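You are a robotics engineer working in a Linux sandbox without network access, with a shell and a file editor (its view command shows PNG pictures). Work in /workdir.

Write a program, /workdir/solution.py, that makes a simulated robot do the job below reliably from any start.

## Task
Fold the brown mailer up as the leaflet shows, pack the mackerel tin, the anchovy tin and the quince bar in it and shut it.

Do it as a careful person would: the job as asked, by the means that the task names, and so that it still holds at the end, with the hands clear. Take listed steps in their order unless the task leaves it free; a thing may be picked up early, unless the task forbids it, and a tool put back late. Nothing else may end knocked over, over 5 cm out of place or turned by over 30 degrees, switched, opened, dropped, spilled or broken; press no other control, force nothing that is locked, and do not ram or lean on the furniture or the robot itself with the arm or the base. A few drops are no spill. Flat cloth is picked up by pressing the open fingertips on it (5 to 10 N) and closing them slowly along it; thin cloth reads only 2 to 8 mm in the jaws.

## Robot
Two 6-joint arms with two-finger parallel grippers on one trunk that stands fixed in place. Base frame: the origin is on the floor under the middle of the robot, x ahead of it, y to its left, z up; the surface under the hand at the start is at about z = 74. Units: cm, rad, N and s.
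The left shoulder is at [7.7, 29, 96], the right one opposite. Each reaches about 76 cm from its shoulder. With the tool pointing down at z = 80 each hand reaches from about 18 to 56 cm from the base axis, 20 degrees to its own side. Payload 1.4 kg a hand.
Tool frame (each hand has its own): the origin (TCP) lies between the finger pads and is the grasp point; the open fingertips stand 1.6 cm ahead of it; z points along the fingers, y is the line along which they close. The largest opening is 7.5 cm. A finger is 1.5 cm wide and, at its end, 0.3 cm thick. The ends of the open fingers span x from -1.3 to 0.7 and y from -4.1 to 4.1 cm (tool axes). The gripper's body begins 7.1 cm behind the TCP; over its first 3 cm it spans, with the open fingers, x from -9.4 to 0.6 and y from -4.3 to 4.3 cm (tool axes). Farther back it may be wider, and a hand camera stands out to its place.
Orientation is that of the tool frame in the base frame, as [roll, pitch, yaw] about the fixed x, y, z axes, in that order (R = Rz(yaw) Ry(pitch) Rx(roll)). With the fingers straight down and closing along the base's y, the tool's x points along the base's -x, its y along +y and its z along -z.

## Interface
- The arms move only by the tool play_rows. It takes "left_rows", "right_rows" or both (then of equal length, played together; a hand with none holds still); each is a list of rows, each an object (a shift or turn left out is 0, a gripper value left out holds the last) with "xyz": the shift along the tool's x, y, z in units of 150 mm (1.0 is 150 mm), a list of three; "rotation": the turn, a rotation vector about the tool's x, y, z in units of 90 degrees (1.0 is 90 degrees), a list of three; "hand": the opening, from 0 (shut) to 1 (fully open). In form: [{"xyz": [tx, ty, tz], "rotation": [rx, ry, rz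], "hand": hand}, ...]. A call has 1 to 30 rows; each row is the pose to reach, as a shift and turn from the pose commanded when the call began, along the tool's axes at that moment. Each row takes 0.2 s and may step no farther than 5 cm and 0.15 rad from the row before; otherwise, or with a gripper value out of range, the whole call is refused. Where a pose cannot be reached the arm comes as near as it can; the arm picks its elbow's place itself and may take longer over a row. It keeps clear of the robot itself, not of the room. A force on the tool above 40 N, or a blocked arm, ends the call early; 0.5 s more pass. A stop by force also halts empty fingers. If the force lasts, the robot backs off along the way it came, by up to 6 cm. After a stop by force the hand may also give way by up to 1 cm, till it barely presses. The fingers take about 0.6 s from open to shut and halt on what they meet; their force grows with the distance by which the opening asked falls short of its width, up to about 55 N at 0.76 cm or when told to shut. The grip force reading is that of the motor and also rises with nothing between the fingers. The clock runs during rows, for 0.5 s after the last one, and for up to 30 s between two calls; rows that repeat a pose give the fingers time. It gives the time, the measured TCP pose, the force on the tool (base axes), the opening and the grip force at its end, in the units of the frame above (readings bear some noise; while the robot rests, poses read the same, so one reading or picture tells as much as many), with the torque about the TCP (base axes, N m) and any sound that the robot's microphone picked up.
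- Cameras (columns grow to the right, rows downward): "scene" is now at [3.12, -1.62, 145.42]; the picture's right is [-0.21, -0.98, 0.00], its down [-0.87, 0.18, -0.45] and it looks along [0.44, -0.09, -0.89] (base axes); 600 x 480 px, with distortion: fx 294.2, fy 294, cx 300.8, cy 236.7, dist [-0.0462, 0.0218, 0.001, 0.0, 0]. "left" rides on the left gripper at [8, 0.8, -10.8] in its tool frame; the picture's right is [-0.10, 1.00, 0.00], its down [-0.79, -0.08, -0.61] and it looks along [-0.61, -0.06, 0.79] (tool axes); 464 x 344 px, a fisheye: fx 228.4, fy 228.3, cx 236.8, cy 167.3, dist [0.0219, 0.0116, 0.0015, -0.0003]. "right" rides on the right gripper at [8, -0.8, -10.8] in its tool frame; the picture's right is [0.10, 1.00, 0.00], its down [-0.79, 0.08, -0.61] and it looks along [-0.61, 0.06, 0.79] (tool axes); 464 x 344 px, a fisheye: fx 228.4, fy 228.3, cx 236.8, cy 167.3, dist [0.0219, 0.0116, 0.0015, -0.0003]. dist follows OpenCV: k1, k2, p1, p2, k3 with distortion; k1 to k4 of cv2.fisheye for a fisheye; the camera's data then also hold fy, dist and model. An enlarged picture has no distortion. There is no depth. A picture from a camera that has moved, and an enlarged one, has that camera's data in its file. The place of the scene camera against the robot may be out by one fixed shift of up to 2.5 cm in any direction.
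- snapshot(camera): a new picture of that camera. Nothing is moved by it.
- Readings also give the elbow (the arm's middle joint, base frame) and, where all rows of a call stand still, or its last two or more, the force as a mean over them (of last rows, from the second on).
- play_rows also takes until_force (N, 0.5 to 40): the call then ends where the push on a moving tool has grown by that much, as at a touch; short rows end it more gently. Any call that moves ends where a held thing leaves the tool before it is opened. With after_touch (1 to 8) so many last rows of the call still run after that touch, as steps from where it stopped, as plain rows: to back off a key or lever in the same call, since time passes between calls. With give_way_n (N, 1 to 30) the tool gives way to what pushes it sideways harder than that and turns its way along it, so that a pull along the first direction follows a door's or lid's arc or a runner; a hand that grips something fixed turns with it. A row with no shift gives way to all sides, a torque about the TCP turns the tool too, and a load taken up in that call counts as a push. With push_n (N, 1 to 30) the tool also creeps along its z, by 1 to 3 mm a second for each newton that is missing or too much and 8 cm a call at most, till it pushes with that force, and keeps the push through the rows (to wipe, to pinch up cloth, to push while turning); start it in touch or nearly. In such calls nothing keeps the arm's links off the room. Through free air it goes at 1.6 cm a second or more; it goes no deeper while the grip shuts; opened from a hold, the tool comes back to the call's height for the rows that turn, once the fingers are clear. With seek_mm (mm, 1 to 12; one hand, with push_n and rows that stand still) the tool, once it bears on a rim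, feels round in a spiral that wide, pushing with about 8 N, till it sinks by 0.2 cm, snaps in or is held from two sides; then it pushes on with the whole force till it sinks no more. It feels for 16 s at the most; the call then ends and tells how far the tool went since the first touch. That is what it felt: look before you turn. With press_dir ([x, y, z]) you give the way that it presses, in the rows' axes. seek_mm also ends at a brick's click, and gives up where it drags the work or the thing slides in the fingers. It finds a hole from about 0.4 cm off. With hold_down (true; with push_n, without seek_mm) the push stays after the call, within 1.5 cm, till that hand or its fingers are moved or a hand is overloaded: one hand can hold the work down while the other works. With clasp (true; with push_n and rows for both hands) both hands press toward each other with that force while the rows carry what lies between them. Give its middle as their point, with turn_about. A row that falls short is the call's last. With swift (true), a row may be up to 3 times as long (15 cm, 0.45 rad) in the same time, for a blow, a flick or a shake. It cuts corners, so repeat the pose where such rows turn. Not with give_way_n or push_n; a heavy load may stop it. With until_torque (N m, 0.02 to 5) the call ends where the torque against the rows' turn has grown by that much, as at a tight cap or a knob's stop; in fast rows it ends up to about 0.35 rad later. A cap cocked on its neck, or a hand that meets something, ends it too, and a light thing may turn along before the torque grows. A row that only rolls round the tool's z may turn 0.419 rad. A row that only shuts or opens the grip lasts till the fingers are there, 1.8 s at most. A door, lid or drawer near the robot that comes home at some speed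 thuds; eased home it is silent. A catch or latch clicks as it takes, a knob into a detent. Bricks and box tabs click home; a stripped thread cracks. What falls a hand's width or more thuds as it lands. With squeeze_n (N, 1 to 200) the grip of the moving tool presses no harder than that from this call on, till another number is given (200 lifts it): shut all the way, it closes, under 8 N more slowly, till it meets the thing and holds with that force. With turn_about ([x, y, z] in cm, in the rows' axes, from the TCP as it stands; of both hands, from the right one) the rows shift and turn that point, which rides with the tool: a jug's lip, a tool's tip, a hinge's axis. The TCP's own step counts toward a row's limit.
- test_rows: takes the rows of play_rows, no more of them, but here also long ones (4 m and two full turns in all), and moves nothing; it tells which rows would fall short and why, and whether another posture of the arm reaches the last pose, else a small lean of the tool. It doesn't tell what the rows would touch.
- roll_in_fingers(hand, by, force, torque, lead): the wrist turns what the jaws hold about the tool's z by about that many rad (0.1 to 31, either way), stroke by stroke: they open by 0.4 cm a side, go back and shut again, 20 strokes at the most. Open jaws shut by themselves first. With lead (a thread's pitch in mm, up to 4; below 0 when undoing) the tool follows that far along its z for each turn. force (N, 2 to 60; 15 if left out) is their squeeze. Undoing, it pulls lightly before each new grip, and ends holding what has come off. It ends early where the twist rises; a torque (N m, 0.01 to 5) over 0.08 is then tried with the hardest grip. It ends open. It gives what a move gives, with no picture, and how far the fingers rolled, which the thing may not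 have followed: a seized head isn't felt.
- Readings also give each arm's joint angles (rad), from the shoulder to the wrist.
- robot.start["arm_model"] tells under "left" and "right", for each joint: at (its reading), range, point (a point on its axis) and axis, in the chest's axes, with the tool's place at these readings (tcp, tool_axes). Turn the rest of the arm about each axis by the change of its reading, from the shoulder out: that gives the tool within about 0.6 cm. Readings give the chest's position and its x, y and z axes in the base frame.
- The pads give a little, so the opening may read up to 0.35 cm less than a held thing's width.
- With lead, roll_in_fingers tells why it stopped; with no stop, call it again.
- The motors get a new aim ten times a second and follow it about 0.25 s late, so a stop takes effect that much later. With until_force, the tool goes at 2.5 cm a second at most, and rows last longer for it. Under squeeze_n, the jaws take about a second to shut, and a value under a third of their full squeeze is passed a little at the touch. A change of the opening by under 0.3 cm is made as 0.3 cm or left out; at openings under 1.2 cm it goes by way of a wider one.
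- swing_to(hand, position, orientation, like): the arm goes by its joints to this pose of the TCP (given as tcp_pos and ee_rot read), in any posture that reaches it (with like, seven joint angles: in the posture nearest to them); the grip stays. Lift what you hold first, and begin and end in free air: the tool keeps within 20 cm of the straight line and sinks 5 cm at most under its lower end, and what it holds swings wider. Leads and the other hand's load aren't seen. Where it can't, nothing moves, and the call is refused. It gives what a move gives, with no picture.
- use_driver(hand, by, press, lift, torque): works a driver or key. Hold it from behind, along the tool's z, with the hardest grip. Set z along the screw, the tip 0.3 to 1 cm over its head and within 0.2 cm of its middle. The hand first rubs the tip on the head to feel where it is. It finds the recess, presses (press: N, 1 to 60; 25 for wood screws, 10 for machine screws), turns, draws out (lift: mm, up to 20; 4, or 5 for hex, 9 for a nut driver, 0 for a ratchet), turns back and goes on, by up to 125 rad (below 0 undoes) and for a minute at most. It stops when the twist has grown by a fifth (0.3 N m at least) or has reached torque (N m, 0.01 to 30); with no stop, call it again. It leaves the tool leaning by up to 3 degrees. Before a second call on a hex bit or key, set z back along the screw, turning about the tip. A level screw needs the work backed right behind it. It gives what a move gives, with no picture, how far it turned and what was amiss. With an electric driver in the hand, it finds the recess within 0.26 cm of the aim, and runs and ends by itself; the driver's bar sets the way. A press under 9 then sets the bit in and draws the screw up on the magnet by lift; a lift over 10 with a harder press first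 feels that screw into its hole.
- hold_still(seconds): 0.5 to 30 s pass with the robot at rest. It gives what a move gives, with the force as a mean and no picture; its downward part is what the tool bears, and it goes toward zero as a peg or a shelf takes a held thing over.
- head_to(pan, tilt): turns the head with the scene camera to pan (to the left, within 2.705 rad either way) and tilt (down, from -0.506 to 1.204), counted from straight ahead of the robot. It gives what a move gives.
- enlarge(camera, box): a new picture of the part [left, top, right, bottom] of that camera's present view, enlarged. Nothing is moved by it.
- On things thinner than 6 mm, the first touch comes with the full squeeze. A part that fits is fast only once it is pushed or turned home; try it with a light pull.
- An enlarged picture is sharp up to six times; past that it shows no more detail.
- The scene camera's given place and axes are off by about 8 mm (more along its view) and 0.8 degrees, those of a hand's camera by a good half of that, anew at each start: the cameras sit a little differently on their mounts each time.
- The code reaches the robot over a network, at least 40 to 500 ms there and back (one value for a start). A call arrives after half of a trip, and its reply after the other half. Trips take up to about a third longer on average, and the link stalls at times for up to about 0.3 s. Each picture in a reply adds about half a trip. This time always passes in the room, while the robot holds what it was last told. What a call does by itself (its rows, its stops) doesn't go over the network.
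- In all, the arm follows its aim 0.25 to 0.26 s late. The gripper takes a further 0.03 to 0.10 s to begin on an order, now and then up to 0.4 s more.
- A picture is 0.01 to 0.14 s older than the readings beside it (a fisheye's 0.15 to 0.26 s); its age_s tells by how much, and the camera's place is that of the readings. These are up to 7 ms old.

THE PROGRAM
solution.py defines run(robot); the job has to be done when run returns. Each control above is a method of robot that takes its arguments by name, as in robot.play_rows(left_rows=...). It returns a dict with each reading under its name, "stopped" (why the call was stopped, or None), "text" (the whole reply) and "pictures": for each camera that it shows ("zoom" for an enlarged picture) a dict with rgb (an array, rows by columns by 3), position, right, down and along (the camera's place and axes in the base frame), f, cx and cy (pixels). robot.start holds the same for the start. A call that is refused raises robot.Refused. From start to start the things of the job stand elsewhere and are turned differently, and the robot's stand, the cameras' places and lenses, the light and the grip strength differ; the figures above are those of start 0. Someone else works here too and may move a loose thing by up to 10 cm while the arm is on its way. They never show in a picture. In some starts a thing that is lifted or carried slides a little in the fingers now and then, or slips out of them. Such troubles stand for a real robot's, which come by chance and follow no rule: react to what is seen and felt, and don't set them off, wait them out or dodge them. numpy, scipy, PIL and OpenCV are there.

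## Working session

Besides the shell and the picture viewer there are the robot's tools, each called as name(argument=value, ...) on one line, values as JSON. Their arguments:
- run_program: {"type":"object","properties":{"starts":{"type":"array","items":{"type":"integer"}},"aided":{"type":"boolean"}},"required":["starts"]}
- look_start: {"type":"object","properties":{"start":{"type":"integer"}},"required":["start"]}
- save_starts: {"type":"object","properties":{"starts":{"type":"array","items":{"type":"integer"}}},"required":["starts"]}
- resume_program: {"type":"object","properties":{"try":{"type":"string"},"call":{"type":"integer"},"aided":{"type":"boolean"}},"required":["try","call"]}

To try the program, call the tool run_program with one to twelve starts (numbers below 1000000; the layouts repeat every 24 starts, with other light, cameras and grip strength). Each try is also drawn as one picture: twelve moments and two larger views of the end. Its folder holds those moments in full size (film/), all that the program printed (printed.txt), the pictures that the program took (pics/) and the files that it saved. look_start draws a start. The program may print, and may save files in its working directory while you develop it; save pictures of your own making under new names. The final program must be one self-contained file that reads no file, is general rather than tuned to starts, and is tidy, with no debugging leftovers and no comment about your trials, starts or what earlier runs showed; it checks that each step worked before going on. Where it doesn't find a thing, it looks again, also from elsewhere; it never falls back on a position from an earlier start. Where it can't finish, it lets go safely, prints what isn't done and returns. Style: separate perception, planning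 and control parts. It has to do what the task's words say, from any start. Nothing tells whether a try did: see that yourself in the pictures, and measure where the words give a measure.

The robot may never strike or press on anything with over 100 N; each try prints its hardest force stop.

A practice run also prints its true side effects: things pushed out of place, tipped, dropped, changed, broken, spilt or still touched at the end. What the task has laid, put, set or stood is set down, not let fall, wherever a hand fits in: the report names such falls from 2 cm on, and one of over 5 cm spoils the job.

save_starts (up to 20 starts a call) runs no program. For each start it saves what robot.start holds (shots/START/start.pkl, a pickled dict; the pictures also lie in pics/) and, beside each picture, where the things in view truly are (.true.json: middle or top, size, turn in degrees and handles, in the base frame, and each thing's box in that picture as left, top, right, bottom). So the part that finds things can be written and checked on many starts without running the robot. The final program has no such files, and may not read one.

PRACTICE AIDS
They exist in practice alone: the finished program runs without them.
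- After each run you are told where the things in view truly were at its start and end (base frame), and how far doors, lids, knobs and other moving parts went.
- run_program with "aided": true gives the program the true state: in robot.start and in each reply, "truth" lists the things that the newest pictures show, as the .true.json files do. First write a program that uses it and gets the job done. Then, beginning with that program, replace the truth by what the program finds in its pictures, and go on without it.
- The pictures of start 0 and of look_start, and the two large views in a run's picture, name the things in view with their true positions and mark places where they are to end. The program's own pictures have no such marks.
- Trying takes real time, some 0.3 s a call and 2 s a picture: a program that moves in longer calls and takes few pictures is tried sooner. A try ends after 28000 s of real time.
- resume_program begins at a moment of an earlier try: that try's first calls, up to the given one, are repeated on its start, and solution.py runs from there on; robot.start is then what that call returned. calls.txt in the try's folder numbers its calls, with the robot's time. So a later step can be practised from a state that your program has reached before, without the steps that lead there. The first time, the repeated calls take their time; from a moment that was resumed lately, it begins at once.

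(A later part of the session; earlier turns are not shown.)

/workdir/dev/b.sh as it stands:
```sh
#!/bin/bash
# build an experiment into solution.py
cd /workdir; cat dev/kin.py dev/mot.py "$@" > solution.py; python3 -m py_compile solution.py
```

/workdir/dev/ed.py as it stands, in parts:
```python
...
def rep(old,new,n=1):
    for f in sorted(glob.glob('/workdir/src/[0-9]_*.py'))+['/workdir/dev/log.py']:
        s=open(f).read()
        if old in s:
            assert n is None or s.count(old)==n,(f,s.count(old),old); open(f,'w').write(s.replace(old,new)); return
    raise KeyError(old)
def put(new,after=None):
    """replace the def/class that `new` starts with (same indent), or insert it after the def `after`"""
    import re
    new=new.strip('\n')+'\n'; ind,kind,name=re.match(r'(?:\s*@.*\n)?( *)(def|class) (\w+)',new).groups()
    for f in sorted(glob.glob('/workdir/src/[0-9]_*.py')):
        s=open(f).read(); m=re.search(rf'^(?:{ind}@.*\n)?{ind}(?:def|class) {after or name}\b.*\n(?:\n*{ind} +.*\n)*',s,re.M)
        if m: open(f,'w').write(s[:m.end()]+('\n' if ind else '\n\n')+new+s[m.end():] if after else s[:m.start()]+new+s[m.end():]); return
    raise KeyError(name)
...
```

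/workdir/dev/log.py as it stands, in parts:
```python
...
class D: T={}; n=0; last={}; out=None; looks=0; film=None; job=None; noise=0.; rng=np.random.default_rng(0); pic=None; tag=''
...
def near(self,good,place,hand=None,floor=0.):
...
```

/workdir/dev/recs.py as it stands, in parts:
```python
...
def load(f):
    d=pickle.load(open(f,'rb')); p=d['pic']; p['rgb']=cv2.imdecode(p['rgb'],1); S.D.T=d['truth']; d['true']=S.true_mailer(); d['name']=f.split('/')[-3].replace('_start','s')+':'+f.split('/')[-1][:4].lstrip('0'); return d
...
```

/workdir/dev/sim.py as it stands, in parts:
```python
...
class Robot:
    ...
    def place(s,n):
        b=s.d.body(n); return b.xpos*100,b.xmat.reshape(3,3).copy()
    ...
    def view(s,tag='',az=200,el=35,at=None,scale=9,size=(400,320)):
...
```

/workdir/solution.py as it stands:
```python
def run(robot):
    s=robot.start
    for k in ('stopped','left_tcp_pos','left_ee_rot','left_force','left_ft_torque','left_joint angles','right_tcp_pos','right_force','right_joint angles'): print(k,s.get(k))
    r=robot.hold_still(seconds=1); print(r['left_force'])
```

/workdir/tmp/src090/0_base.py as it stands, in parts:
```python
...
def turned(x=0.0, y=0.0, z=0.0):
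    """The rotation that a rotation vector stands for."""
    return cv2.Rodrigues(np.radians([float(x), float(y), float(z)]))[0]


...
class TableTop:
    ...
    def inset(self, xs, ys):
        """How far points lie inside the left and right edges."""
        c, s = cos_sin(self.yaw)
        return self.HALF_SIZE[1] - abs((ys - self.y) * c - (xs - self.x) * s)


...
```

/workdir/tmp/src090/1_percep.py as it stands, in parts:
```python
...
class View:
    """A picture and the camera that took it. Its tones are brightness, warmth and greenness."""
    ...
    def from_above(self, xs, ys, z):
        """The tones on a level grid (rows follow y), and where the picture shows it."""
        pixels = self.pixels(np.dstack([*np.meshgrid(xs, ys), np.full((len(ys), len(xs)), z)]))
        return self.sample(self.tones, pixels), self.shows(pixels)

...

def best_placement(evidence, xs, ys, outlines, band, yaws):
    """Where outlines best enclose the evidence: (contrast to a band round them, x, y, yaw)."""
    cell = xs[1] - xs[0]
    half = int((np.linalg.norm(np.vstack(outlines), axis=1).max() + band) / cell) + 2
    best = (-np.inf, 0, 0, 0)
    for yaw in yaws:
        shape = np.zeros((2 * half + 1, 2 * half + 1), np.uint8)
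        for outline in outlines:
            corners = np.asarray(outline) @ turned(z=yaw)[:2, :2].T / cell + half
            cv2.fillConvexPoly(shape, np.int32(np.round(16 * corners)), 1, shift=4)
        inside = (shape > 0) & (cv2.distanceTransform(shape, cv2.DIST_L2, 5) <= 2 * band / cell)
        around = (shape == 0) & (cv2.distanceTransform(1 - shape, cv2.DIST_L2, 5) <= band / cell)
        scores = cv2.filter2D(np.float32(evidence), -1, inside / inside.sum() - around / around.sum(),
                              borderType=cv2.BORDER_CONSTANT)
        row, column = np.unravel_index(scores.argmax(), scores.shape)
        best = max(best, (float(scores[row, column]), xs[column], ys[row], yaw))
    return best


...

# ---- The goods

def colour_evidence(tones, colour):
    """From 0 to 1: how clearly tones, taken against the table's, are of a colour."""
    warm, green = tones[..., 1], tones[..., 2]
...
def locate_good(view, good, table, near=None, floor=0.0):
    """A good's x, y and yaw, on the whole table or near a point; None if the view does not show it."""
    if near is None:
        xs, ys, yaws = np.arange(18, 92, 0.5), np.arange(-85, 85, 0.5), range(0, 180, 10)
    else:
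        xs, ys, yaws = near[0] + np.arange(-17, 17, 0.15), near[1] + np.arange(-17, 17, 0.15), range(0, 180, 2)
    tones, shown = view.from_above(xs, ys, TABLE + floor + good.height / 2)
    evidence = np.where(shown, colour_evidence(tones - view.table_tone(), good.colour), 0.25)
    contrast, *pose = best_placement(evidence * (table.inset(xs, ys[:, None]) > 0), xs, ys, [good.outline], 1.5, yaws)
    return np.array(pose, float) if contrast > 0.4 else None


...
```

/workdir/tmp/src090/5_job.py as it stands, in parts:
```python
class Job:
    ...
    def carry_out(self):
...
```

resume_program(try="091_start73", call=117)

```text
start 73: the program ran to its end; ended at 151 s after 1 calls; force stops 1, the hardest at 40 N; side effects: none; picture: runs/092_start73/film.png
truly, at the start (base frame, cm): brown mailer middle [54.9, -10.3, 74.1], turned 62.0 degrees; mackerel tin middle [49.3, 31.5, 75.0], turned -111.0 degrees; brown mailer inside top [54.6, -10.1, 74.3], turned 62.0 degrees; anchovy tin middle [51.0, 18.9, 74.9], turned 150.0 degrees; quince bar middle [39.9, -63.6, 74.9], turned 80.0 degrees; brown mailer tuck flap middle [30.2, 2.8, 74.1], turned to -0.0 degrees (shut 90.0, open 0.0); brown mailer right lid wing middle [43.5, 8.8, 74.1], turned to 0.0 degrees (shut 90.0, open 0.0); brown mailer lid middle [38.2, -1.4, 74.1], turned to 0.0 degrees (shut 90.0, open 0.0); brown mailer left lid wing middle [32.6, -11.6, 74.1], turned to 0.0 degrees (shut 90.0, open 0.0); brown mailer left back ear middle [40.6, -17.2, 74.1], turned to 0.0 degrees (shut 90.0, open 0.0); brown mailer right back ear middle [52.6, 5.5, 74.1], turned to 0.0 degrees (shut 90.0, open 0.0); brown mailer back wall middle [46.5, -5.8, 74.1], turned to -0.0 degrees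 (shut 90.0, open 0.0); brown mailer left wall top middle [46.9, -25.3, 74.1], turned to 0.0 degrees (shut 90.0, open 0.0); brown mailer left outer wall middle [48.6, -22.2, 74.1], turned to 0.0 degrees (shut 90.0, open 0.0); brown mailer left inner wall middle [45.3, -28.3, 74.1], turned to 0.0 degrees (shut 90.0, open 0.0); brown mailer right outer wall middle [61.3, 1.6, 74.1], turned to 0.0 degrees (shut 90.0, open 0.0)
truly, at the end (base frame, cm): brown mailer middle [52.3, -4.9, 74.2], turned 60.0 degrees; mackerel tin middle [51.0, 40.2, 75.0], turned -168.0 degrees; brown mailer inside top [51.9, -4.7, 74.3], turned 60.0 degrees; anchovy tin middle [37.7, 41.7, 74.9], turned -161.0 degrees; quince bar middle [39.9, -63.6, 74.9], turned 80.0 degrees; brown mailer left inner wall middle [42.1, -22.6, 74.2], turned to 0.1 degrees (shut 90.0, open 0.0); brown mailer left wall top middle [43.8, -19.6, 74.2], turned to -0.1 degrees (shut 90.0, open 0.0); brown mailer right back ear middle [50.5, 11.0, 74.2], turned to 0.0 degrees (shut 90.0, open 0.0); brown mailer left outer wall middle [45.6, -16.6, 74.2], turned to 0.0 degrees (shut 90.0, open 0.0); brown mailer right lid wing middle [41.5, 14.7, 74.2], turned to 0.0 degrees (shut 90.0, open 0.0); brown mailer left front ear middle [54.1, -20.7, 74.2], turned to 0.0 degrees (shut 90.0, open 0.0); brown mailer left back ear middle [37.7, -11.3, 74.2], turned to 0.0 degrees (shut 90.0, open 0.0); brown mailer right outer wall middle [59.0, 6.8, 74.2], turned to -0.0 degrees (shut 90.0, open 0.0); brown mailer back wall middle [44.0, -0.1, 74.2], turned to -0.0 degrees (shut 90.0, open 0.0); brown mailer right wall top middle [60.8, 9.9, 74.2], turned to 0.0 degrees (shut 90.0, open 0.0); brown mailer lid middle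 [35.9, 4.6, 74.2], turned to 0.0 degrees (shut 90.0, open 0.0)
truly, parts that move: brown mailer tuck flap turns from 90 (shut) to 0 (open) degrees: -0 at the start, -0 to -0 on the way, -0 at the end; brown mailer right lid wing turns from 90 (shut) to 0 (open) degrees: 0 at the start, 0 to 0 on the way, 0 at the end; brown mailer lid turns from 90 (shut) to 0 (open) degrees: 0 at the start, 0 to 0 on the way, 0 at the end; brown mailer left lid wing turns from 90 (shut) to 0 (open) degrees: 0 at the start, 0 to 0 on the way, 0 at the end; brown mailer left back ear turns from 90 (shut) to 0 (open) degrees: 0 at the start, 0 to 0 on the way, 0 at the end; brown mailer right back ear turns from 90 (shut) to 0 (open) degrees: 0 at the start, 0 to 0 on the way, 0 at the end; brown mailer back wall turns from 90 (shut) to 0 (open) degrees: -0 at the start, -0 to -0 on the way, -0 at the end; brown mailer left wall top turns from 90 (shut) to 0 (open) degrees: 0 at the start, -0.1 to 0 on the way, -0.1 at the end
stopped stopped in row 8 (left hand): the force on the tool passed its limit at 40 N (the readings are from after the stop); the commanded pose is now the measured one
left_tcp_pos [47.44, 12.8, 76.07]
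left_ee_rot [-3.096, 0.461, 2.857]
left_force [0.3, -0.8, 0.8]
left_ft_torque [-0.07, -0.05, 0.01]
left_joint angles [0.384, 0.703, 0.0, 1.826, 0.15, 1.569, 0.089]
right_tcp_pos [43.02, -21.94, 76.23]
right_force [-1.8, 0.2, 1.2]
right_joint angles [0.229, 0.623, 0.0, 1.92, 0.347, 1.592, -0.052]
[0.4, 0.0, 0.4]
```

resume_program(try="091_start81", call=114)

```text
start 81: the program ran to its end; ended at 145 s after 1 calls; force stops 0; side effects: mackerel tin is still touched; picture: runs/093_start81/film.png
truly, at the start (base frame, cm): brown mailer middle [51.2, -0.8, 74.1], turned 128.0 degrees; mackerel tin middle [74.0, 9.0, 75.0], turned -155.0 degrees; brown mailer inside top [50.9, -1.1, 74.3], turned 128.0 degrees; anchovy tin middle [46.6, 27.8, 74.9], turned 113.0 degrees; quince bar middle [52.6, -44.1, 74.9], turned 29.0 degrees; brown mailer right inner wall middle [38.6, 15.2, 74.1], turned to 0.0 degrees (shut 90.0, open 0.0); brown mailer right wall top middle [40.7, 12.5, 74.1], turned to 0.0 degrees (shut 90.0, open 0.0); brown mailer right back ear middle [35.9, 3.4, 74.1], turned to 0.0 degrees (shut 90.0, open 0.0); brown mailer right outer wall middle [42.9, 9.8, 74.1], turned to 0.0 degrees (shut 90.0, open 0.0); brown mailer lid middle [36.4, -12.6, 74.1], turned to -0.0 degrees (shut 90.0, open 0.0); brown mailer tuck flap middle [29.3, -18.1, 74.1], turned to -0.0 degrees (shut 90.0, open 0.0); brown mailer right lid wing middle [29.1, -3.6, 74.1], turned to 0.0 degrees (shut 90.0, open 0.0); brown mailer back wall middle [43.7, -6.7, 74.1], turned to -0.0 degrees (shut 90.0, open 0.0); brown mailer right front ear middle [50.7, 15.1, 74.1], turned to -0.0 degrees (shut 90.0, open 0.0); brown mailer left lid wing middle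 [43.4, -21.7, 74.1], turned to 0.0 degrees (shut 90.0, open 0.0); brown mailer left back ear middle [51.8, -16.8, 74.1], turned to 0.0 degrees (shut 90.0, open 0.0)
truly, at the end (base frame, cm): brown mailer middle [51.2, -0.8, 74.1], turned 128.0 degrees; mackerel tin middle [72.1, 11.1, 75.0], turned -156.0 degrees; brown mailer inside top [50.9, -1.1, 74.3], turned 128.0 degrees; anchovy tin middle [50.9, 40.2, 74.9], turned -169.0 degrees; quince bar middle [52.6, -44.1, 74.9], turned 29.0 degrees; brown mailer front wall middle [58.7, 5.1, 74.1], turned to 0.0 degrees (shut 90.0, open 0.0); brown mailer left front ear middle [66.6, -5.1, 74.1], turned to -0.0 degrees (shut 90.0, open 0.0); brown mailer right front ear middle [50.7, 15.1, 74.1], turned to -0.0 degrees (shut 90.0, open 0.0); brown mailer left outer wall middle [59.6, -11.4, 74.1], turned to 0.0 degrees (shut 90.0, open 0.0); brown mailer left wall top middle [61.8, -14.2, 74.1], turned to 0.0 degrees (shut 90.0, open 0.0); brown mailer left inner wall middle [63.9, -16.9, 74.1], turned to 0.0 degrees (shut 90.0, open 0.0); brown mailer right outer wall middle [42.9, 9.8, 74.1], turned to 0.0 degrees (shut 90.0, open 0.0); brown mailer right wall top middle [40.7, 12.5, 74.1], turned to 0.0 degrees (shut 90.0, open 0.0); brown mailer tuck flap middle [29.3, -18.1, 74.1], turned to -0.0 degrees (shut 90.0, open 0.0); brown mailer back wall middle [43.7, -6.7, 74.1], turned to -0.0 degrees (shut 90.0, open 0.0); brown mailer left back ear middle [51.8, -16.8, 74.1], turned to 0.0 degrees (shut 90.0, open 0.0)
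truly, parts that move: brown mailer right inner wall turns from 90 (shut) to 0 (open) degrees: 0 at the start, 0 to 0 on the way, 0 at the end; brown mailer right wall top turns from 90 (shut) to 0 (open) degrees: 0 at the start, 0 to 0 on the way, 0 at the end; brown mailer right back ear turns from 90 (shut) to 0 (open) degrees: 0 at the start, 0 to 0 on the way, 0 at the end; brown mailer right outer wall turns from 90 (shut) to 0 (open) degrees: 0 at the start, 0 to 0 on the way, 0 at the end; brown mailer lid turns from 90 (shut) to 0 (open) degrees: -0 at the start, -0 to -0 on the way, -0 at the end; brown mailer tuck flap turns from 90 (shut) to 0 (open) degrees: -0 at the start, -0 to -0 on the way, -0 at the end; brown mailer right lid wing turns from 90 (shut) to 0 (open) degrees: 0 at the start, 0 to 0 on the way, 0 at the end; brown mailer back wall turns from 90 (shut) to 0 (open) degrees: -0 at the start, -0 to -0 on the way, -0 at the end
stopped None
left_tcp_pos [71.76, 9.55, 77.4]
left_ee_rot [2.163, 0.021, 1.271]
left_force [-2.3, -0.5, 7.8]
left_ft_torque [-0.01, -0.07, -0.05]
left_joint angles [0.379, 1.279, 0.0, 1.059, -0.176, 1.623, -1.51]
right_tcp_pos [26.9, -41.83, 95.45]
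right_force [-1.3, 0.8, -2.2]
right_joint angles [-0.442, 0.037, 0.0, 1.89, 1.22, 1.567, -0.433]
[-3.3, 1.9, 8.3]
```

```bash
cd /workdir && cp tmp/final_v1.py solution.py
for s in 82 85; do echo == $s; awk 'NR>70 {printf "%s:%s ", $1,substr($4,1,2)}' runs/091_start$s/calls.txt | grep -oE '([0-9]+:[a-z]+ ){20}[0-9]+:sw ([0-9]+:[a-z]+ ){12}'; echo; done; cat tmp/sum.py; cat dev/recs.py
```

```text
== 82
265:pl 266:pl 267:pl 268:pl 269:pl 270:en 271:en 272:en 273:sn 274:en 275:pl 276:sn 277:pl 278:sn 279:pl 280:pl 281:pl 282:pl 283:pl 284:pl 285:sw 286:pl 287:pl 288:pl 289:sw 290:en 291:en 292:sn 293:en 294:pl 295:sn 296:pl 297:sn 
304:pl 305:pl 306:pl 307:pl 308:pl 309:en 310:en 311:en 312:sn 313:en 314:pl 315:sn 316:pl 317:sn 318:pl 319:pl 320:pl 321:pl 322:pl 323:pl 324:sw 325:pl 326:pl 327:pl 328:sw 329:en 330:en 331:sn 332:en 333:pl 334:sn 335:pl 336:sn 

== 85
312:pl 313:pl 314:pl 315:pl 316:pl 317:en 318:en 319:en 320:sn 321:en 322:pl 323:sn 324:pl 325:sn 326:pl 327:pl 328:pl 329:pl 330:pl 331:pl 332:sw 333:pl 334:pl 335:pl 336:sw 337:en 338:en 339:sn 340:en 341:pl 342:sn 343:pl 344:sn 

import glob,re,sys
for f in sorted(sum([glob.glob(f'runs/{a}/log.txt') for a in sys.argv[1:]],[])):
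    L=open(f).read(); st={}
    for k,v in re.findall(r' (Ld|Tk|F|B|lw|rw)=(-?\d+)',''.join(l for l in L.splitlines(True) if l[0].isdigit())): st[k]=v
    locks=[p.count(' lock_side0') for p in L.split('== ') if p.startswith('lock')]
    sv=re.findall(r'servo L(\d+) T(-?\d+) r([\d.]+) F([\d.]+)',L)
    print(f[5:].split('/')[0],*[k+v for k,v in st.items()],'side',*re.findall(r'side view (\S+)',L),'locks',locks,'right',L.count('right_wall0'),'edge',L.count('lift_front_edge4'),'back',L.count('fold_back_wall0'),'ridge',L.count('press_ridge0'),'clicks',L.count('click'),
          'servo',len(sv),sv and f"r{min(x[2] for x in sv)}-{max(x[2] for x in sv)} F{max(float(x[3]) for x in sv)}",'reach',L.count('reach_flap0'),'!!',L.count('!!')-1,'thud'*L.count('thud'))
import sys,glob,pickle,cv2,numpy as np; sys.path[:0]=['/workdir']
import solution as S
def load(f):
    d=pickle.load(open(f,'rb')); p=d['pic']; p['rgb']=cv2.imdecode(p['rgb'],1); S.D.T=d['truth']; d['true']=S.true_mailer(); d['name']=f.split('/')[-3].replace('_start','s')+':'+f.split('/')[-1][:4].lstrip('0'); return d
def view(d):
    v=S.View(d['pic']); v.place=S.nudged(v.place,d['correction'])
    for h in S.SIDE:
        e=S.ArmErrors(**d['errors'][h]); c,r=S.arm_spheres(h,d['joints'][h]+e.offsets,d['opening'][h]); v.cover(c+e.shift,r)
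    return v
def draw(img,v,m,col):
    for (R,t),p in zip(zip(*m.placements()),S.PANELS.values()):
        c=np.column_stack([p.outline,np.zeros(len(p.outline))])@R.T+t
        cv2.polylines(img,[np.int32(v.pixels(c)*16)],True,col,1,cv2.LINE_AA,4)
def sheet(ims,cols,size,path='/workdir/tmp/m.png'):
    ims=[cv2.resize(i,size,interpolation=cv2.INTER_AREA) for i in ims]; ims+=[ims[0]*0]*(-len(ims)%cols)
    cv2.imwrite(path,np.vstack([np.hstack(ims[i:i+cols]) for i in range(0,len(ims),cols)])[...,::-1])
```

```bash
cd /workdir && for s in 81 82 85; do echo == $s; ls runs/091_start$s/pics | grep -E '(left|right).png' | sort -n | tail -n +29 | tr '\n' ' '; echo; done
```

```text
== 81
079_left.png 082_left.png 213_left.png 215_left.png 217_left.png 232_left.png 234_left.png 436_left.png 438_left.png 456_left.png 458_left.png 476_right.png 478_right.png 560_left.png 
== 82
079_left.png 082_left.png 278_left.png 280_left.png 295_left.png 297_left.png 316_left.png 318_left.png 336_left.png 338_left.png 357_right.png 359_right.png 376_right.png 378_right.png 460_left.png 
== 85
077_right.png 080_right.png 100_left.png 103_left.png 321_left.png 323_left.png 342_left.png 344_left.png 363_right.png 365_right.png 382_right.png 384_right.png 466_left.png 
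```

```bash
cd /workdir && python3 - <<'EOF'
from PIL import Image, ImageDraw
L=[(81,'213_left'),(81,'215_left'),(81,'217_left'),(81,'232_left'),(82,'316_left'),(82,'318_left'),(82,'357_right'),(82,'359_right'),(85,'363_right'),(85,'365_right'),(85,'382_right'),(85,'384_right')]
W=Image.new('RGB',(1280,3*238))
for i,(s,n) in enumerate(L):
    im=Image.open(f'runs/091_start{s}/pics/{n}.png').resize((320,238)); ImageDraw.Draw(im).text((4,4),f'{s} {n}',fill=(255,255,0)); W.paste(im,((i%4)*320,(i//4)*238))
W.save('tmp/m.png')
EOF
```

```text
(no output)
```

View /workdir/tmp/m.png

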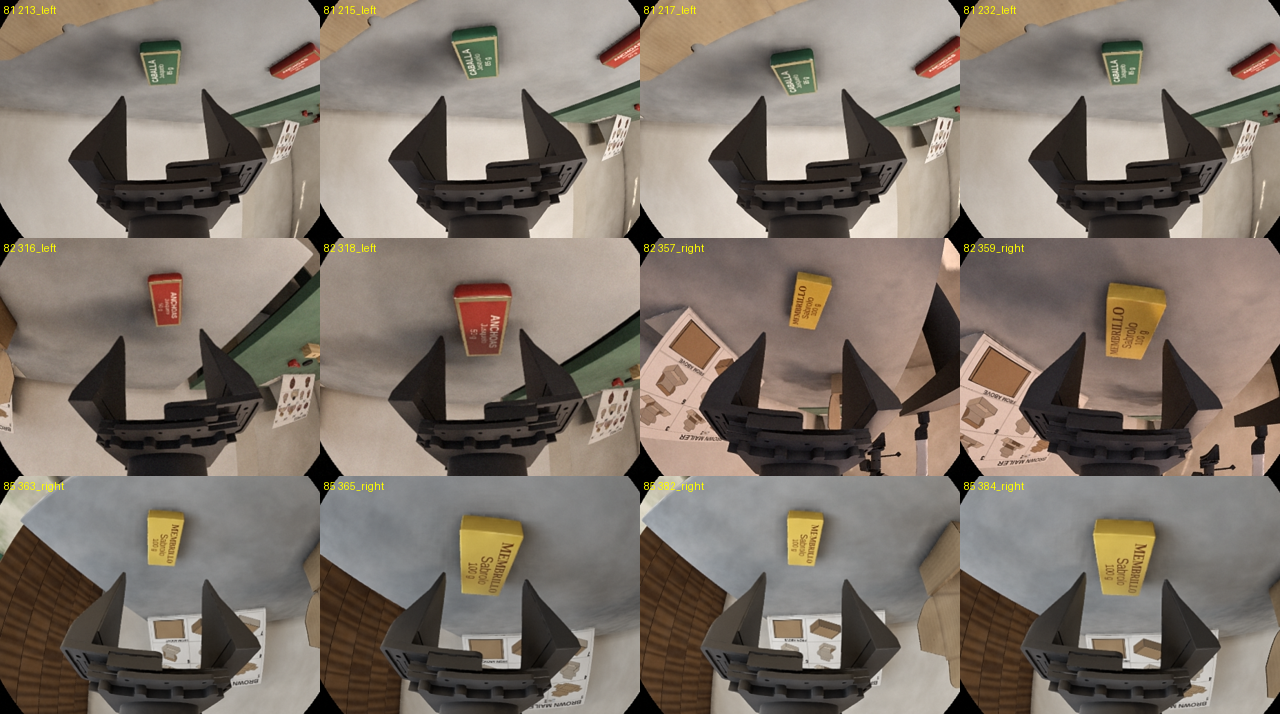

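```bash
cd /workdir && cat tmp/h4.py; cat dev/ed.py; cat src/b.sh; ls runs/*/rec/*_good.pkl | wc -l; cat src/2_fit.py
```

```text
from recs import *
from solution import *
import json,collections
from multiprocessing import Pool
def pic(f):
    p=json.load(open(f[:-3]+'json')); p['rgb']=cv2.imread(f)[...,::-1]; return p
def one(r):
    out=[]; fs=sorted(glob.glob(r+'/rec/*_good.pkl')); d=load(fs[0])
    v=View(pic(sorted(glob.glob(r+'/pics/*_scene.png'))[1])); v.place=nudged(v.place,d['correction'])
    for h in SIDE: a=rest_aim(h); v.cover(*arm_spheres(h,inverse_kinematics(h,a.position,a.rotation)))
    table=locate_table(v); seen=collections.Counter()
    for g in GOODS:
        p=locate_good(v,g,table); t=d['truth'].get(g.name)
        if t and (p is None or math.dist(p[:2],t['centre'][:2])>2): out.append(('wide',r[-2:],g.name[0],p,t['centre'][:2]))
    for f in fs:
        d=pickle.load(open(f,'rb')); g=[x for x in GOODS if x.name==d['good']][0]; h=d['hand']; t=d['truth'].get(g.name)
        key=(g,h,*np.round(np.array(d['near'][:2])/3)); seen[key]+=1
        if seen[key]>(2 if h else 1) or not t: continue
        d=load(f)
        if h: v=View(d['pic']); mount=mount_of(v,*d['read'][h]); v.place=hand_camera_place(ArmErrors(**d['errors'][h]),d['joints'][h],mount)
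        else: v=view(d)
        try: p=locate_good(v,g,table,d['near'],d['floor'])
        except Mishap: p=None
        kind='zoom' if not h else 'low' if d['read'][h][0][2]<80 else 'high'
        if p is None:
            if math.dist(d['near'][:2],t['centre'][:2])<8: out.append(('miss',d['name'],g.name[0],kind,d['found']))
            continue
        u=level(t['yaw']); u*=np.sign(u[:2]@(np.array(t['centre'][:2])-v.place[0][:2])); e=p[:2]-t['centre'][:2]; e=[e@u[:2],e@(-u[1],u[0]),wrap(2*(p[2]-t['yaw']))/2]
        out.append(('err',d['name'],g.name[0],kind,np.array(e)))
    return out
if __name__=='__main__':
    R=sum(Pool(2).map(one,sorted(glob.glob('runs/08[5689]_*')),1),[])
    for x in R:
        if x[0]!='err' or abs(x[4]/(1.4,1.4,11)).max()>1: S._print(*x)
    for k in ('zoom','high','low'):
        e=np.array([x[4] for x in R if x[0]=='err' and x[3]==k and abs(x[4][:2]).max()<3]); S._print(k,len(e),e.mean(0),e.std(0))
import glob
def rep(old,new,n=1):
    for f in sorted(glob.glob('/workdir/src/[0-9]_*.py'))+['/workdir/dev/log.py']:
        s=open(f).read()
        if old in s:
            assert n is None or s.count(old)==n,(f,s.count(old),old); open(f,'w').write(s.replace(old,new)); return
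    raise KeyError(old)
def put(new,after=None):
    """replace the def/class that `new` starts with (same indent), or insert it after the def `after`"""
    import re
    new=new.strip('\n')+'\n'; ind,kind,name=re.match(r'(?:\s*@.*\n)?( *)(def|class) (\w+)',new).groups()
    for f in sorted(glob.glob('/workdir/src/[0-9]_*.py')):
        s=open(f).read(); m=re.search(rf'^(?:{ind}@.*\n)?{ind}(?:def|class) {after or name}\b.*\n(?:\n*{ind} +.*\n)*',s,re.M)
        if m: open(f,'w').write(s[:m.end()]+('\n' if ind else '\n\n')+new+s[m.end():] if after else s[:m.start()]+new+s[m.end():]); return
    raise KeyError(name)
def drop(name):
    import re
    for f in sorted(glob.glob('/workdir/src/[0-9]_*.py')):
        s=open(f).read(); m=re.search(rf'^( *)def {name}\b.*\n(?:\n*\1 +.*\n)*\n*',s,re.M)
        if m: open(f,'w').write(s[:m.start()]+s[m.end():]); return
    raise KeyError(name)
#!/bin/bash
cd /workdir; cat src/[0-9]_*.py "$@" > solution.py; python3 -m py_compile solution.py
1527
# ---- The mailer while it is folded

CORNER_PANELS = np.concatenate([[index] * len(panel.outline) for index, panel in enumerate(PANELS.values())])
CORNERS = np.array([(*corner, 0.0) for panel in PANELS.values() for corner in panel.outline])
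PANEL_LOW, PANEL_HIGH = (np.array([bound(panel.outline, axis=0) for panel in PANELS.values()]) for bound in (np.min, np.max))
# For each kind of crease: its least and greatest angle, and the degrees that move its far edge by a cm.
CREASE_KINDS = {'front': (-3, 120, 9), 'back': (-3, 110, 2.5), 'lid': (-30, 93, 3.5), 'flap': (-15, 130, 9),
                'ear': (-30, 150, 9), 'wing': (-15, 175, 9), 'outer': (0, 95, 5), 'top': (0, 100, 9), 'inner': (0, 120, 9),
                'tilt': (0, 15, 4)}
POSE_KINDS = {'x': (-999, 999, 1), 'y': (-999, 999, 1), 'yaw': (-999, 999, 3.5)}


def blurred(image, spread):
    return cv2.GaussianBlur(np.float32(image), (0, 0), spread)


class CardEvidence:
    """What a picture tells of the mailer: where card hides the table, and where cut edges show as dashes."""

    def __init__(self, view, near):
        self.view, self.scale = view, view.focal[0] / math.dist(view.place[0], (near['x'], near['y'], TABLE + 4))
        tones = np.float32(view.tones - view.table_tone())
        goods = np.max([colour_evidence(tones, good.colour) for good in GOODS], axis=0) * (tones[..., 0] > -1.2)
        self.goods = np.float32(blurred(goods, 0.4 * self.scale) > 0.4) * view.open
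        known = (blurred(self.goods, 0.25 * self.scale) < 0.2) * view.open * self.over_table()
        bare = (tones[..., 1] < 0.24) * known
        table = blurred(tones[..., 1] * bare, 2 * self.scale) / (blurred(bare, 2 * self.scale) + 0.02)
        self.card = np.float32((2 * ramp(tones[..., 1] - table, 0.09, 0.23) - 1) * known)
        disc = cv2.getStructuringElement(cv2.MORPH_ELLIPSE, 2 * (int(0.8 * self.scale) | 1,))
        red = tones @ np.float32([1, 1 / 2, -1 / 3])  # in which the lid's print is faint
        light, dark = (blurred(cv2.morphologyEx(red, kind, disc), 0.2 * self.scale)
                       for kind in (cv2.MORPH_TOPHAT, cv2.MORPH_BLACKHAT))
        dashes = (ramp(np.sqrt(light * dark), 0.04, 0.13) - 0.15) * known
        self.dashes = {False: np.float32(dashes), True: blurred(cv2.dilate(np.float32(dashes), disc), 0.4 * self.scale)}

    def over_table(self):
        """The part of the picture beyond the table's near edge."""
        rim = np.vstack([np.linspace((26, -60, TABLE), (26, 60, TABLE), 30), np.linspace((80, 60, TABLE), (80, -60, TABLE), 30)])
        return cv2.fillPoly(np.zeros_like(self.view.open), [np.int32(self.view.pixels(rim))], 1)

    def silhouette(self, rotations, shifts):
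        """A mask that is 2 on the lid and its flap, and 1 on the rest of the mailer."""
        corners = np.einsum('nij,nj->ni', rotations[CORNER_PANELS], CORNERS) + shifts[CORNER_PANELS]
        pixels, mask = np.int32(16 * self.view.pixels(corners)), np.zeros_like(self.view.open)
        for shade, index in sorted((1 + (name in ('lid', 'flap')), index) for index, name in enumerate(PANELS)):
            cv2.fillConvexPoly(mask, pixels[CORNER_PANELS == index], shade, shift=4)
        return mask

    def plain_edges(self, rotations, shifts):
        """A mask of the cut edges that face the camera and that no panel hides."""
        eyes = np.einsum('nji,nj->ni', rotations, self.view.place[0] - shifts)
        sights = eyes[EDGE_PANELS] - EDGE_POINTS
        facing = (sights * EDGE_OUTWARD).sum(1) > 0.45 * np.linalg.norm(sights, axis=1)
        points, along = (np.einsum('nij,nj->ni', rotations[EDGE_PANELS[facing]], part[facing])
                         for part in (EDGE_POINTS, EDGE_DIRECTIONS))
        points += shifts[EDGE_PANELS[facing]]
        flat = (points - shifts[:, None]) @ rotations
        part = flat[..., 2:] / (flat[..., 2:] - eyes[:, None, 2:] + 1e-9)
        crossing = flat[..., :2] + part * (eyes[:, None, :2] - flat[..., :2])
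        hidden = ((crossing > PANEL_LOW[:, None]) & (crossing < PANEL_HIGH[:, None]) & (part > 0.001)).all(2).any(0)
        strokes = self.view.pixels(np.stack([points - 0.35 * along, points + 0.35 * along], 1)[~hidden])
        return cv2.polylines(np.zeros_like(self.view.open), np.int32(16 * strokes), False, 1, round(0.3 * self.scale), shift=4)

    def score(self, mailer, rough=False):
        """In square cm: the card and dashes that a shape explains, less the table and goods that it would hide."""
        placed = mailer.placements()
        mask = self.silhouette(*placed)
        terms = (1, self.card, mask), (-1, self.goods, mask >> 1), (3.5, self.dashes[rough], self.plain_edges(*placed))
        return sum(weight * cv2.mean(image, part)[0] * cv2.countNonZero(part) for weight, image, part in terms) / self.scale ** 2

    def misfit(self, mailer):
        """The square cm of table in a shape's silhouette and of card that adjoins it, but for thin seams."""
        mask = self.silhouette(*mailer.placements())
        near = cv2.distanceTransform(1 - mask, cv2.DIST_L2, 3) < 2 * self.scale
        wrong = np.where(mask, self.card < -0.5, near & (self.card > 0.5))
        return cv2.morphologyEx(np.uint8(wrong), cv2.MORPH_OPEN, np.ones(2 * (round(0.6 * self.scale),))).sum() / self.scale ** 2


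def climb(merit, mailer, kinds, steps):
    """Pattern search for the greatest merit, with steps that move an edge by so many cm."""
    low, high, per_cm = np.array(list(kinds.values()), float).T

    def rated(values):
        values = np.clip(values, low, high)
        return merit(mailer.but(dict(zip(kinds, values)))), tuple(values)

    def explored(best, step):
        for change in np.diag(step * per_cm):
            ahead = rated(best[1] + change)
            best = ahead if ahead > best else max(best, rated(best[1] - change))
        return best

    best = rated([mailer[name] for name in kinds])
    for step in steps:
        found = explored(best, step)
        while found[0] > best[0] + 0.02:
            best, found = found, explored(rated(2 * np.array(found[1]) - best[1]), step)
            if found[0] <= best[0] + 0.02:
                found = explored(best, step)
    return mailer.but(dict(zip(kinds, best[1])))


def fit_mailer(evidence, guesses, unsure):
    """The pose and the angles of the unsure creases that best explain a picture, near the first guess if in doubt."""
    kinds = {**POSE_KINDS, **{crease: CREASE_KINDS[crease.split()[-1]] for crease in unsure}}

    def merit(mailer, rough=True):
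        surprise = sum(math.log1p((wrap(mailer[name] - guesses[0][name]) / kind[2]) ** 2) for name, kind in kinds.items())
        return evidence.score(mailer, rough) - 0.4 * surprise

    def swept(mailer):
        for crease in unsure:
            low, high, per_cm = kinds[crease]
            mailer = max([mailer] + [mailer.but({crease: angle}) for angle in np.arange(low, high, max(0.7 * per_cm, 4))], key=merit)
        return climb(merit, mailer, kinds, (1, 0.4))

    starts = guesses + [climb(merit, guess, POSE_KINDS, (2, 0.7)) for guess in guesses]
    best = climb(lambda mailer: merit(mailer, False), swept(max(map(swept, starts), key=merit)), kinds, (0.25, 0.1))
    return best.but({'yaw': wrap(best['yaw'])})


def likely_placings(evidence, shape, count=3):
    """The poses all over the table in which a shape covers the most card."""
    grid = itertools.product(range(28, 66, 5), range(-35, 46, 5))
    scores = [(evidence.score(shape.but({'x': x, 'y': y}), True), x, y) for x, y in grid]
    _, x, y = max(scores)
    turns = [climb(lambda mailer: evidence.score(mailer, True), shape.but({'x': x, 'y': y, 'yaw': yaw}), POSE_KINDS, (4, 1.5))
             for yaw in range(-180, 180, 30)]
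    return sorted(turns, key=evidence.score, reverse=True)[:count]
```

```bash
cd /workdir && src/b.sh dev/log.py && sed -i "s#runs/08\[5689\]_\*')#runs/08[5689]_*')+glob.glob('runs/090_*')#" tmp/h4.py && time ./py tmp/h4.py 2>&1 | tail -40
```

```text
miss 088s24:344 q high None
wide 25 q None [39.9, -63.6]
miss 088s25:69 q zoom None
err 088s25:393 q high [ 1.42 -0.    0.  ]
err 088s30:69 q high [ 1.68 -0.59 -1.  ]
err 089s32:63 m zoom [-1.57 -0.28 -4.  ]
err 089s35:315 a low [2.83 0.13 2.  ]
miss 089s43:335 q low None
err 089s44:89 q high [ 1.41 -0.05  1.  ]
err 089s44:91 q low [ 2.11 -0.1   1.  ]
err 089s45:269 m high [1.47 0.73 0.  ]
err 089s45:271 m low [2.27 1.12 2.  ]
err 089s45:311 q high [1.44 0.2  2.  ]
err 089s46:91 m low [ 1.96  0.01 -1.  ]
err 089s52:71 a low [ -1.66  -0.7  -37.  ]
err 089s52:376 q low [ 1.57 -0.36  2.  ]
err 089s53:91 m low [ 1.41 -0.78  0.  ]
err 089s53:311 m high [0.46 1.48 4.  ]
err 089s53:328 m high [0.41 1.69 4.  ]
err 090s32:64 m zoom [-1.57 -0.28 -4.  ]
err 090s32:274 m low [ 2.46 -0.13  0.  ]
err 090s38:298 m low [ 1.68 -0.26 -2.  ]
err 090s44:112 q low [ 2.11 -0.1   1.  ]
err 090s46:92 m low [ 2.   -0.32 -1.  ]
err 090s46:315 a low [ 2.24  0.39 -1.  ]
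err 090s53:97 m low [ 1.71 -0.62  0.  ]
err 090s53:313 m low [0.26 1.45 2.  ]
zoom 180 [-0.08 -0.09 -0.83] [0.37 0.41 2.23]
high 141 [0.21 0.11 0.6 ] [0.51 0.4  3.82]
low 89 [0.42 0.14 0.54] [0.79 0.46 5.27]
real	1m5.139s
user	2m3.982s
sys	0m1.714s
```

```bash
cd /workdir && ./py - <<'EOF'
from ed import *
put('''
    def table_tone(self, table=None):
        """The tones of the bare table, which is the coolest large surface ahead of the robot."""
        xs, ys = np.arange(29, 66, 0.5), np.arange(-85, 85, 0.5)
        tones, shown = self.from_above(xs, ys, TABLE)
        shown &= table.inset(xs, ys[:, None]) > 1 if table else abs(ys[:, None]) < 55
        tones = tones[shown] if shown.sum() > 50 else self.tones.reshape(-1, 3)
        tones = tones[tones[:, 0] > np.percentile(tones[:, 0], 70) - 0.5]
        return np.median(tones[tones[:, 1] <= np.percentile(tones[:, 1], 50)], axis=0)
''')
rep('''def best_placement(evidence, xs, ys, outlines, band, yaws):
    """Where outlines best enclose the evidence: (contrast to a band round them, x, y, yaw)."""
    cell = xs[1] - xs[0]
    half = int((np.linalg.norm(np.vstack(outlines), axis=1).max() + band) / cell) + 2''','''def best_placement(evidence, xs, ys, outlines, band, yaws, smear=(0, 0)):
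    """Where convex outlines, drawn out by `smear` to either side, best enclose the evidence:
    (contrast to a band round them, x, y, yaw)."""
    cell = xs[1] - xs[0]
    half = int((np.linalg.norm(np.vstack(outlines), axis=1).max() + math.hypot(*smear) + band) / cell) + 2''')
rep('''            corners = np.asarray(outline) @ turned(z=yaw)[:2, :2].T / cell + half
            cv2.fillConvexPoly(shape, np.int32(np.round(16 * corners)), 1, shift=4)''','''            corners = np.asarray(outline) @ turned(z=yaw)[:2, :2].T
            corners = np.vstack([corners - smear, corners + smear]) / cell + half
            cv2.fillConvexPoly(shape, cv2.convexHull(np.int32(np.round(16 * corners))), 1, shift=4)''')
rep('''    tones, shown = view.from_above(xs, ys, TABLE + floor + good.height / 2)
    evidence = np.where(shown, colour_evidence(tones - view.table_tone(), good.colour), 0.25)
    contrast, *pose = best_placement(evidence * (table.inset(xs, ys[:, None]) > 0), xs, ys, [good.outline], 1.5, yaws)''','''    z = TABLE + floor + good.height / 2
    sight = -UP if near is None else (near[0], near[1], z) - view.place[0]
    tones, shown = view.from_above(xs, ys, z)
    evidence = np.where(shown, colour_evidence(tones - view.table_tone(table), good.colour), 0.25)
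    contrast, *pose = best_placement(evidence * (table.inset(xs, ys[:, None]) > 0), xs, ys, [good.outline], 1.5, yaws,
                                     SM * good.height * sight[:2] / sight[2])''')
rep("# ---- The goods\n\ndef colour","# ---- The goods\nSM=0.4\n\ndef colour")
EOF
src/b.sh dev/log.py; time ./py tmp/h4.py 2>&1 | tail -40
```

```text
miss 088s24:344 q high None
wide 25 q None [39.9, -63.6]
miss 088s25:69 q zoom None
err 088s25:372 a high [-1.59  0.29 -6.  ]
err 088s30:69 q high [ 1.54 -0.51  1.  ]
err 088s30:99 m zoom [-0.29 -1.45 -1.  ]
err 089s32:63 m zoom [-1.84 -0.08 -6.  ]
err 089s35:379 q zoom [-1.56  0.59 19.  ]
err 089s35:441 q zoom [-1.1   0.71 19.  ]
err 089s35:541 q zoom [-1.16  0.82 16.  ]
miss 089s43:335 q low None
err 089s45:271 m low [ 1.47  0.84 -4.  ]
err 089s52:102 a low [1.43 0.57 0.  ]
err 089s53:311 m high [0.58 1.4  2.  ]
err 089s53:328 m high [0.58 1.4  2.  ]
err 089s53:330 m low [0.59 1.52 0.  ]
err 090s32:64 m zoom [-1.69 -0.11 -8.  ]
err 090s35:324 a low [ 1.69 -0.11 -6.  ]
err 090s41:275 m low [ 1.75 -0.52 -4.  ]
zoom 180 [-0.11 -0.09  1.58] [0.41 0.45 4.94]
high 141 [ 0.26  0.04 -1.78] [0.53 0.39 3.42]
low 89 [ 0.48  0.1  -1.17] [0.51 0.4  3.74]
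real	1m9.301s
user	2m13.008s
sys	0m1.110s
```

```bash
cd /workdir && cat > tmp/h5.py <<'EOF'
from recs import *
from solution import *
import json
def pic(f):
    p=json.load(open(f[:-3]+'json')); p['rgb']=cv2.imread(f)[...,::-1]; return p
T=TableTop(58,-10,0)
for sm in (0,0.25,0.4,0.5):
    S.SM=sm; out=[]
    for n in ('213','215','217','232'):
        v=View(pic(f'runs/091_start81/pics/{n}_left.png')); p=locate_good(v,MACKEREL,T); out.append(locate_good(v,MACKEREL,T,p))
    S._print(sm,*out)
EOF
./py tmp/h5.py; ls runs/091_start73/pics | grep right.png | tail -3
```

```text
0 [63.85 19.65 36.  ] [64.35 20.15 36.  ] [63.8  19.75 32.  ] [63.85 19.65 36.  ]
0.25 [64.6  19.95 28.  ] [64.95 20.15 28.  ] [64.7 19.9 24. ] [64.6 19.8 32. ]
0.4 [64.75 19.65 28.  ] [65.1 20.3 24. ] [64.85 19.9  22.  ] [64.45 19.65 30.  ]
0.5 [64.45 19.5  28.  ] [65.4  20.45 24.  ] [64.7 19.9 22. ] [64.15 19.5  30.  ]
616_right.png
618_right.png
627_right.png
```

```bash
cd /workdir && sed -i 's/^SM=0.4/SM=0.22/' src/1_percep.py && src/b.sh dev/log.py; time ./py tmp/h4.py 2>&1 | tail -40
```

```text
miss 088s24:344 q high None
wide 25 q None [39.9, -63.6]
miss 088s25:69 q zoom None
err 088s30:69 q high [ 1.54 -0.51  1.  ]
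err 089s32:63 m zoom [-1.75 -0.4   2.  ]
err 089s35:379 q zoom [-1.28  0.77 19.  ]
err 089s35:441 q zoom [-1.25  0.7  17.  ]
err 089s35:541 q zoom [-1.31  0.8  16.  ]
miss 089s43:335 q low None
err 089s44:85 a zoom [1.41 0.04 2.  ]
err 089s44:91 q low [ 1.43 -0.12  1.  ]
err 089s45:271 m low [ 1.6   0.78 -2.  ]
err 089s53:311 m high [0.87 1.58 0.  ]
err 089s53:313 m low [0.93 1.48 0.  ]
err 089s53:330 m low [0.93 1.48 0.  ]
err 090s32:64 m zoom [-1.72 -0.26  0.  ]
err 090s44:112 q low [ 1.43 -0.12  3.  ]
zoom 180 [-0.09 -0.08  1.03] [0.41 0.43 3.34]
high 141 [ 0.27  0.05 -1.87] [0.5  0.4  3.22]
low 89 [ 0.46  0.1  -0.85] [0.48 0.4  3.  ]
real	1m8.617s
user	2m11.923s
sys	0m1.179s
```

```bash
cd /workdir && sed -i 's/^SM=0.22/SM=0.0/' src/1_percep.py && cat > tmp/until.py <<'EOF'
def run(robot):
    D.until='raise the back'
    try: Job(robot).carry_out()
    except Done: pass
EOF
src/b.sh dev/log.py tmp/until.py; grep -A14 "== raise the front" runs/090_start32/log.txt | cut -c1-170
```

```text
28:run040 edge-lift battery: OPEN gripper lower pad, lean 8..14 with skew (side 7, yaw 10, either sign) 16/16; closed tip unreliable.
29:run043: WORKS: edge_lift (open, N=8, tool barely rotating) to 54deg -> B rest 9; pinch front wall at lean 45 (grip reads 0.26 vs 0 empty), wrist-fold to 133 -> rest 67. Blank then tips onto lid side (base tilted 14). dev/s1.py has the steps; ck()/load() checkpoints in util.py; dev/mock.py x y yaw = offline reach check.
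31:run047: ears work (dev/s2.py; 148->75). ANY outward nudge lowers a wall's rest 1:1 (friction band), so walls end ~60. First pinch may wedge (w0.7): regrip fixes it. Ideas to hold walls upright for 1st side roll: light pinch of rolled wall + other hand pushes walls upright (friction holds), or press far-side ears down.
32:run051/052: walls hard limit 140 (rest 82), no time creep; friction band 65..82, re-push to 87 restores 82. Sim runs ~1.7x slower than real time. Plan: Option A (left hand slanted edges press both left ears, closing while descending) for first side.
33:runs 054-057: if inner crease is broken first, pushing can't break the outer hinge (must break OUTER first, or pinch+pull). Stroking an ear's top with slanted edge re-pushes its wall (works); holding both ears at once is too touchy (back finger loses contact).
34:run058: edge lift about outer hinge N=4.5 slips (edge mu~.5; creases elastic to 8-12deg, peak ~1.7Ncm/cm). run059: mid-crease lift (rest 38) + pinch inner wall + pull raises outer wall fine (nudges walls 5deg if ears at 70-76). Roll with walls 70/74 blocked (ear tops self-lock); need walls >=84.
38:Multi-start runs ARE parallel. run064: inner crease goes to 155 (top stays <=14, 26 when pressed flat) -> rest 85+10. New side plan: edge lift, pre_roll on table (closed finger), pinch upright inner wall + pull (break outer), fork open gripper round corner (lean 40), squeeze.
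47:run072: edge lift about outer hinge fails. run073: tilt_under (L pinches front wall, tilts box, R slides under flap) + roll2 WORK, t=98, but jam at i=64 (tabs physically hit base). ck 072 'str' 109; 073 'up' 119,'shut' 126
== raise the front wall (call 107, 98s)
108 lift_front_edge0 |r 4.2,9.1,2.5 d-0.4,-0.0,0.5 
109 lift_front_edge1 |r 4.9,9.9,-0.1 d0.3,0.7,-0.4 
110 lift_front_edge2 |l 4.5,-14.4,1.4 
111 lift_front_edge3 |l 4.9,-14.5,-0.0 
112 lift_front_edge4 |l 4.9,-12.6,0.0 |r 5.0,9.7,-0.0 d0.3,0.6,-0.3 
113 lift_front_edge5 |l 5.0,-3.3,14.6 d0.4,1.7,-0.8 
114 lift_front_edge6 |l 4.9,-6.5,17.0 |r 5.0,9.9,-0.1 d0.4,0.6,-0.4 
115 take_front_edge0 |l 2.3,-10.1,2.5 
116 take_front_edge1 |l 2.2,-9.4,3.3 
!! Trying to raise the front wall: the left fingers stand 0.0 cm apart, which does not fit the front wall.
126 lift_front_edge0 |r 3.2,9.2,2.6 d-0.3,0.0,0.6 
127 lift_front_edge1 box 39.8,11.3,-176 z0.1 t2 |r 3.9,10.0,-0.1 d0.3,0.8,-0.4 
128 lift_front_edge2 |l 3.2,-14.3,1.6 
129 lift_front_edge3 |l 3.9,-14.4,-0.0 
```

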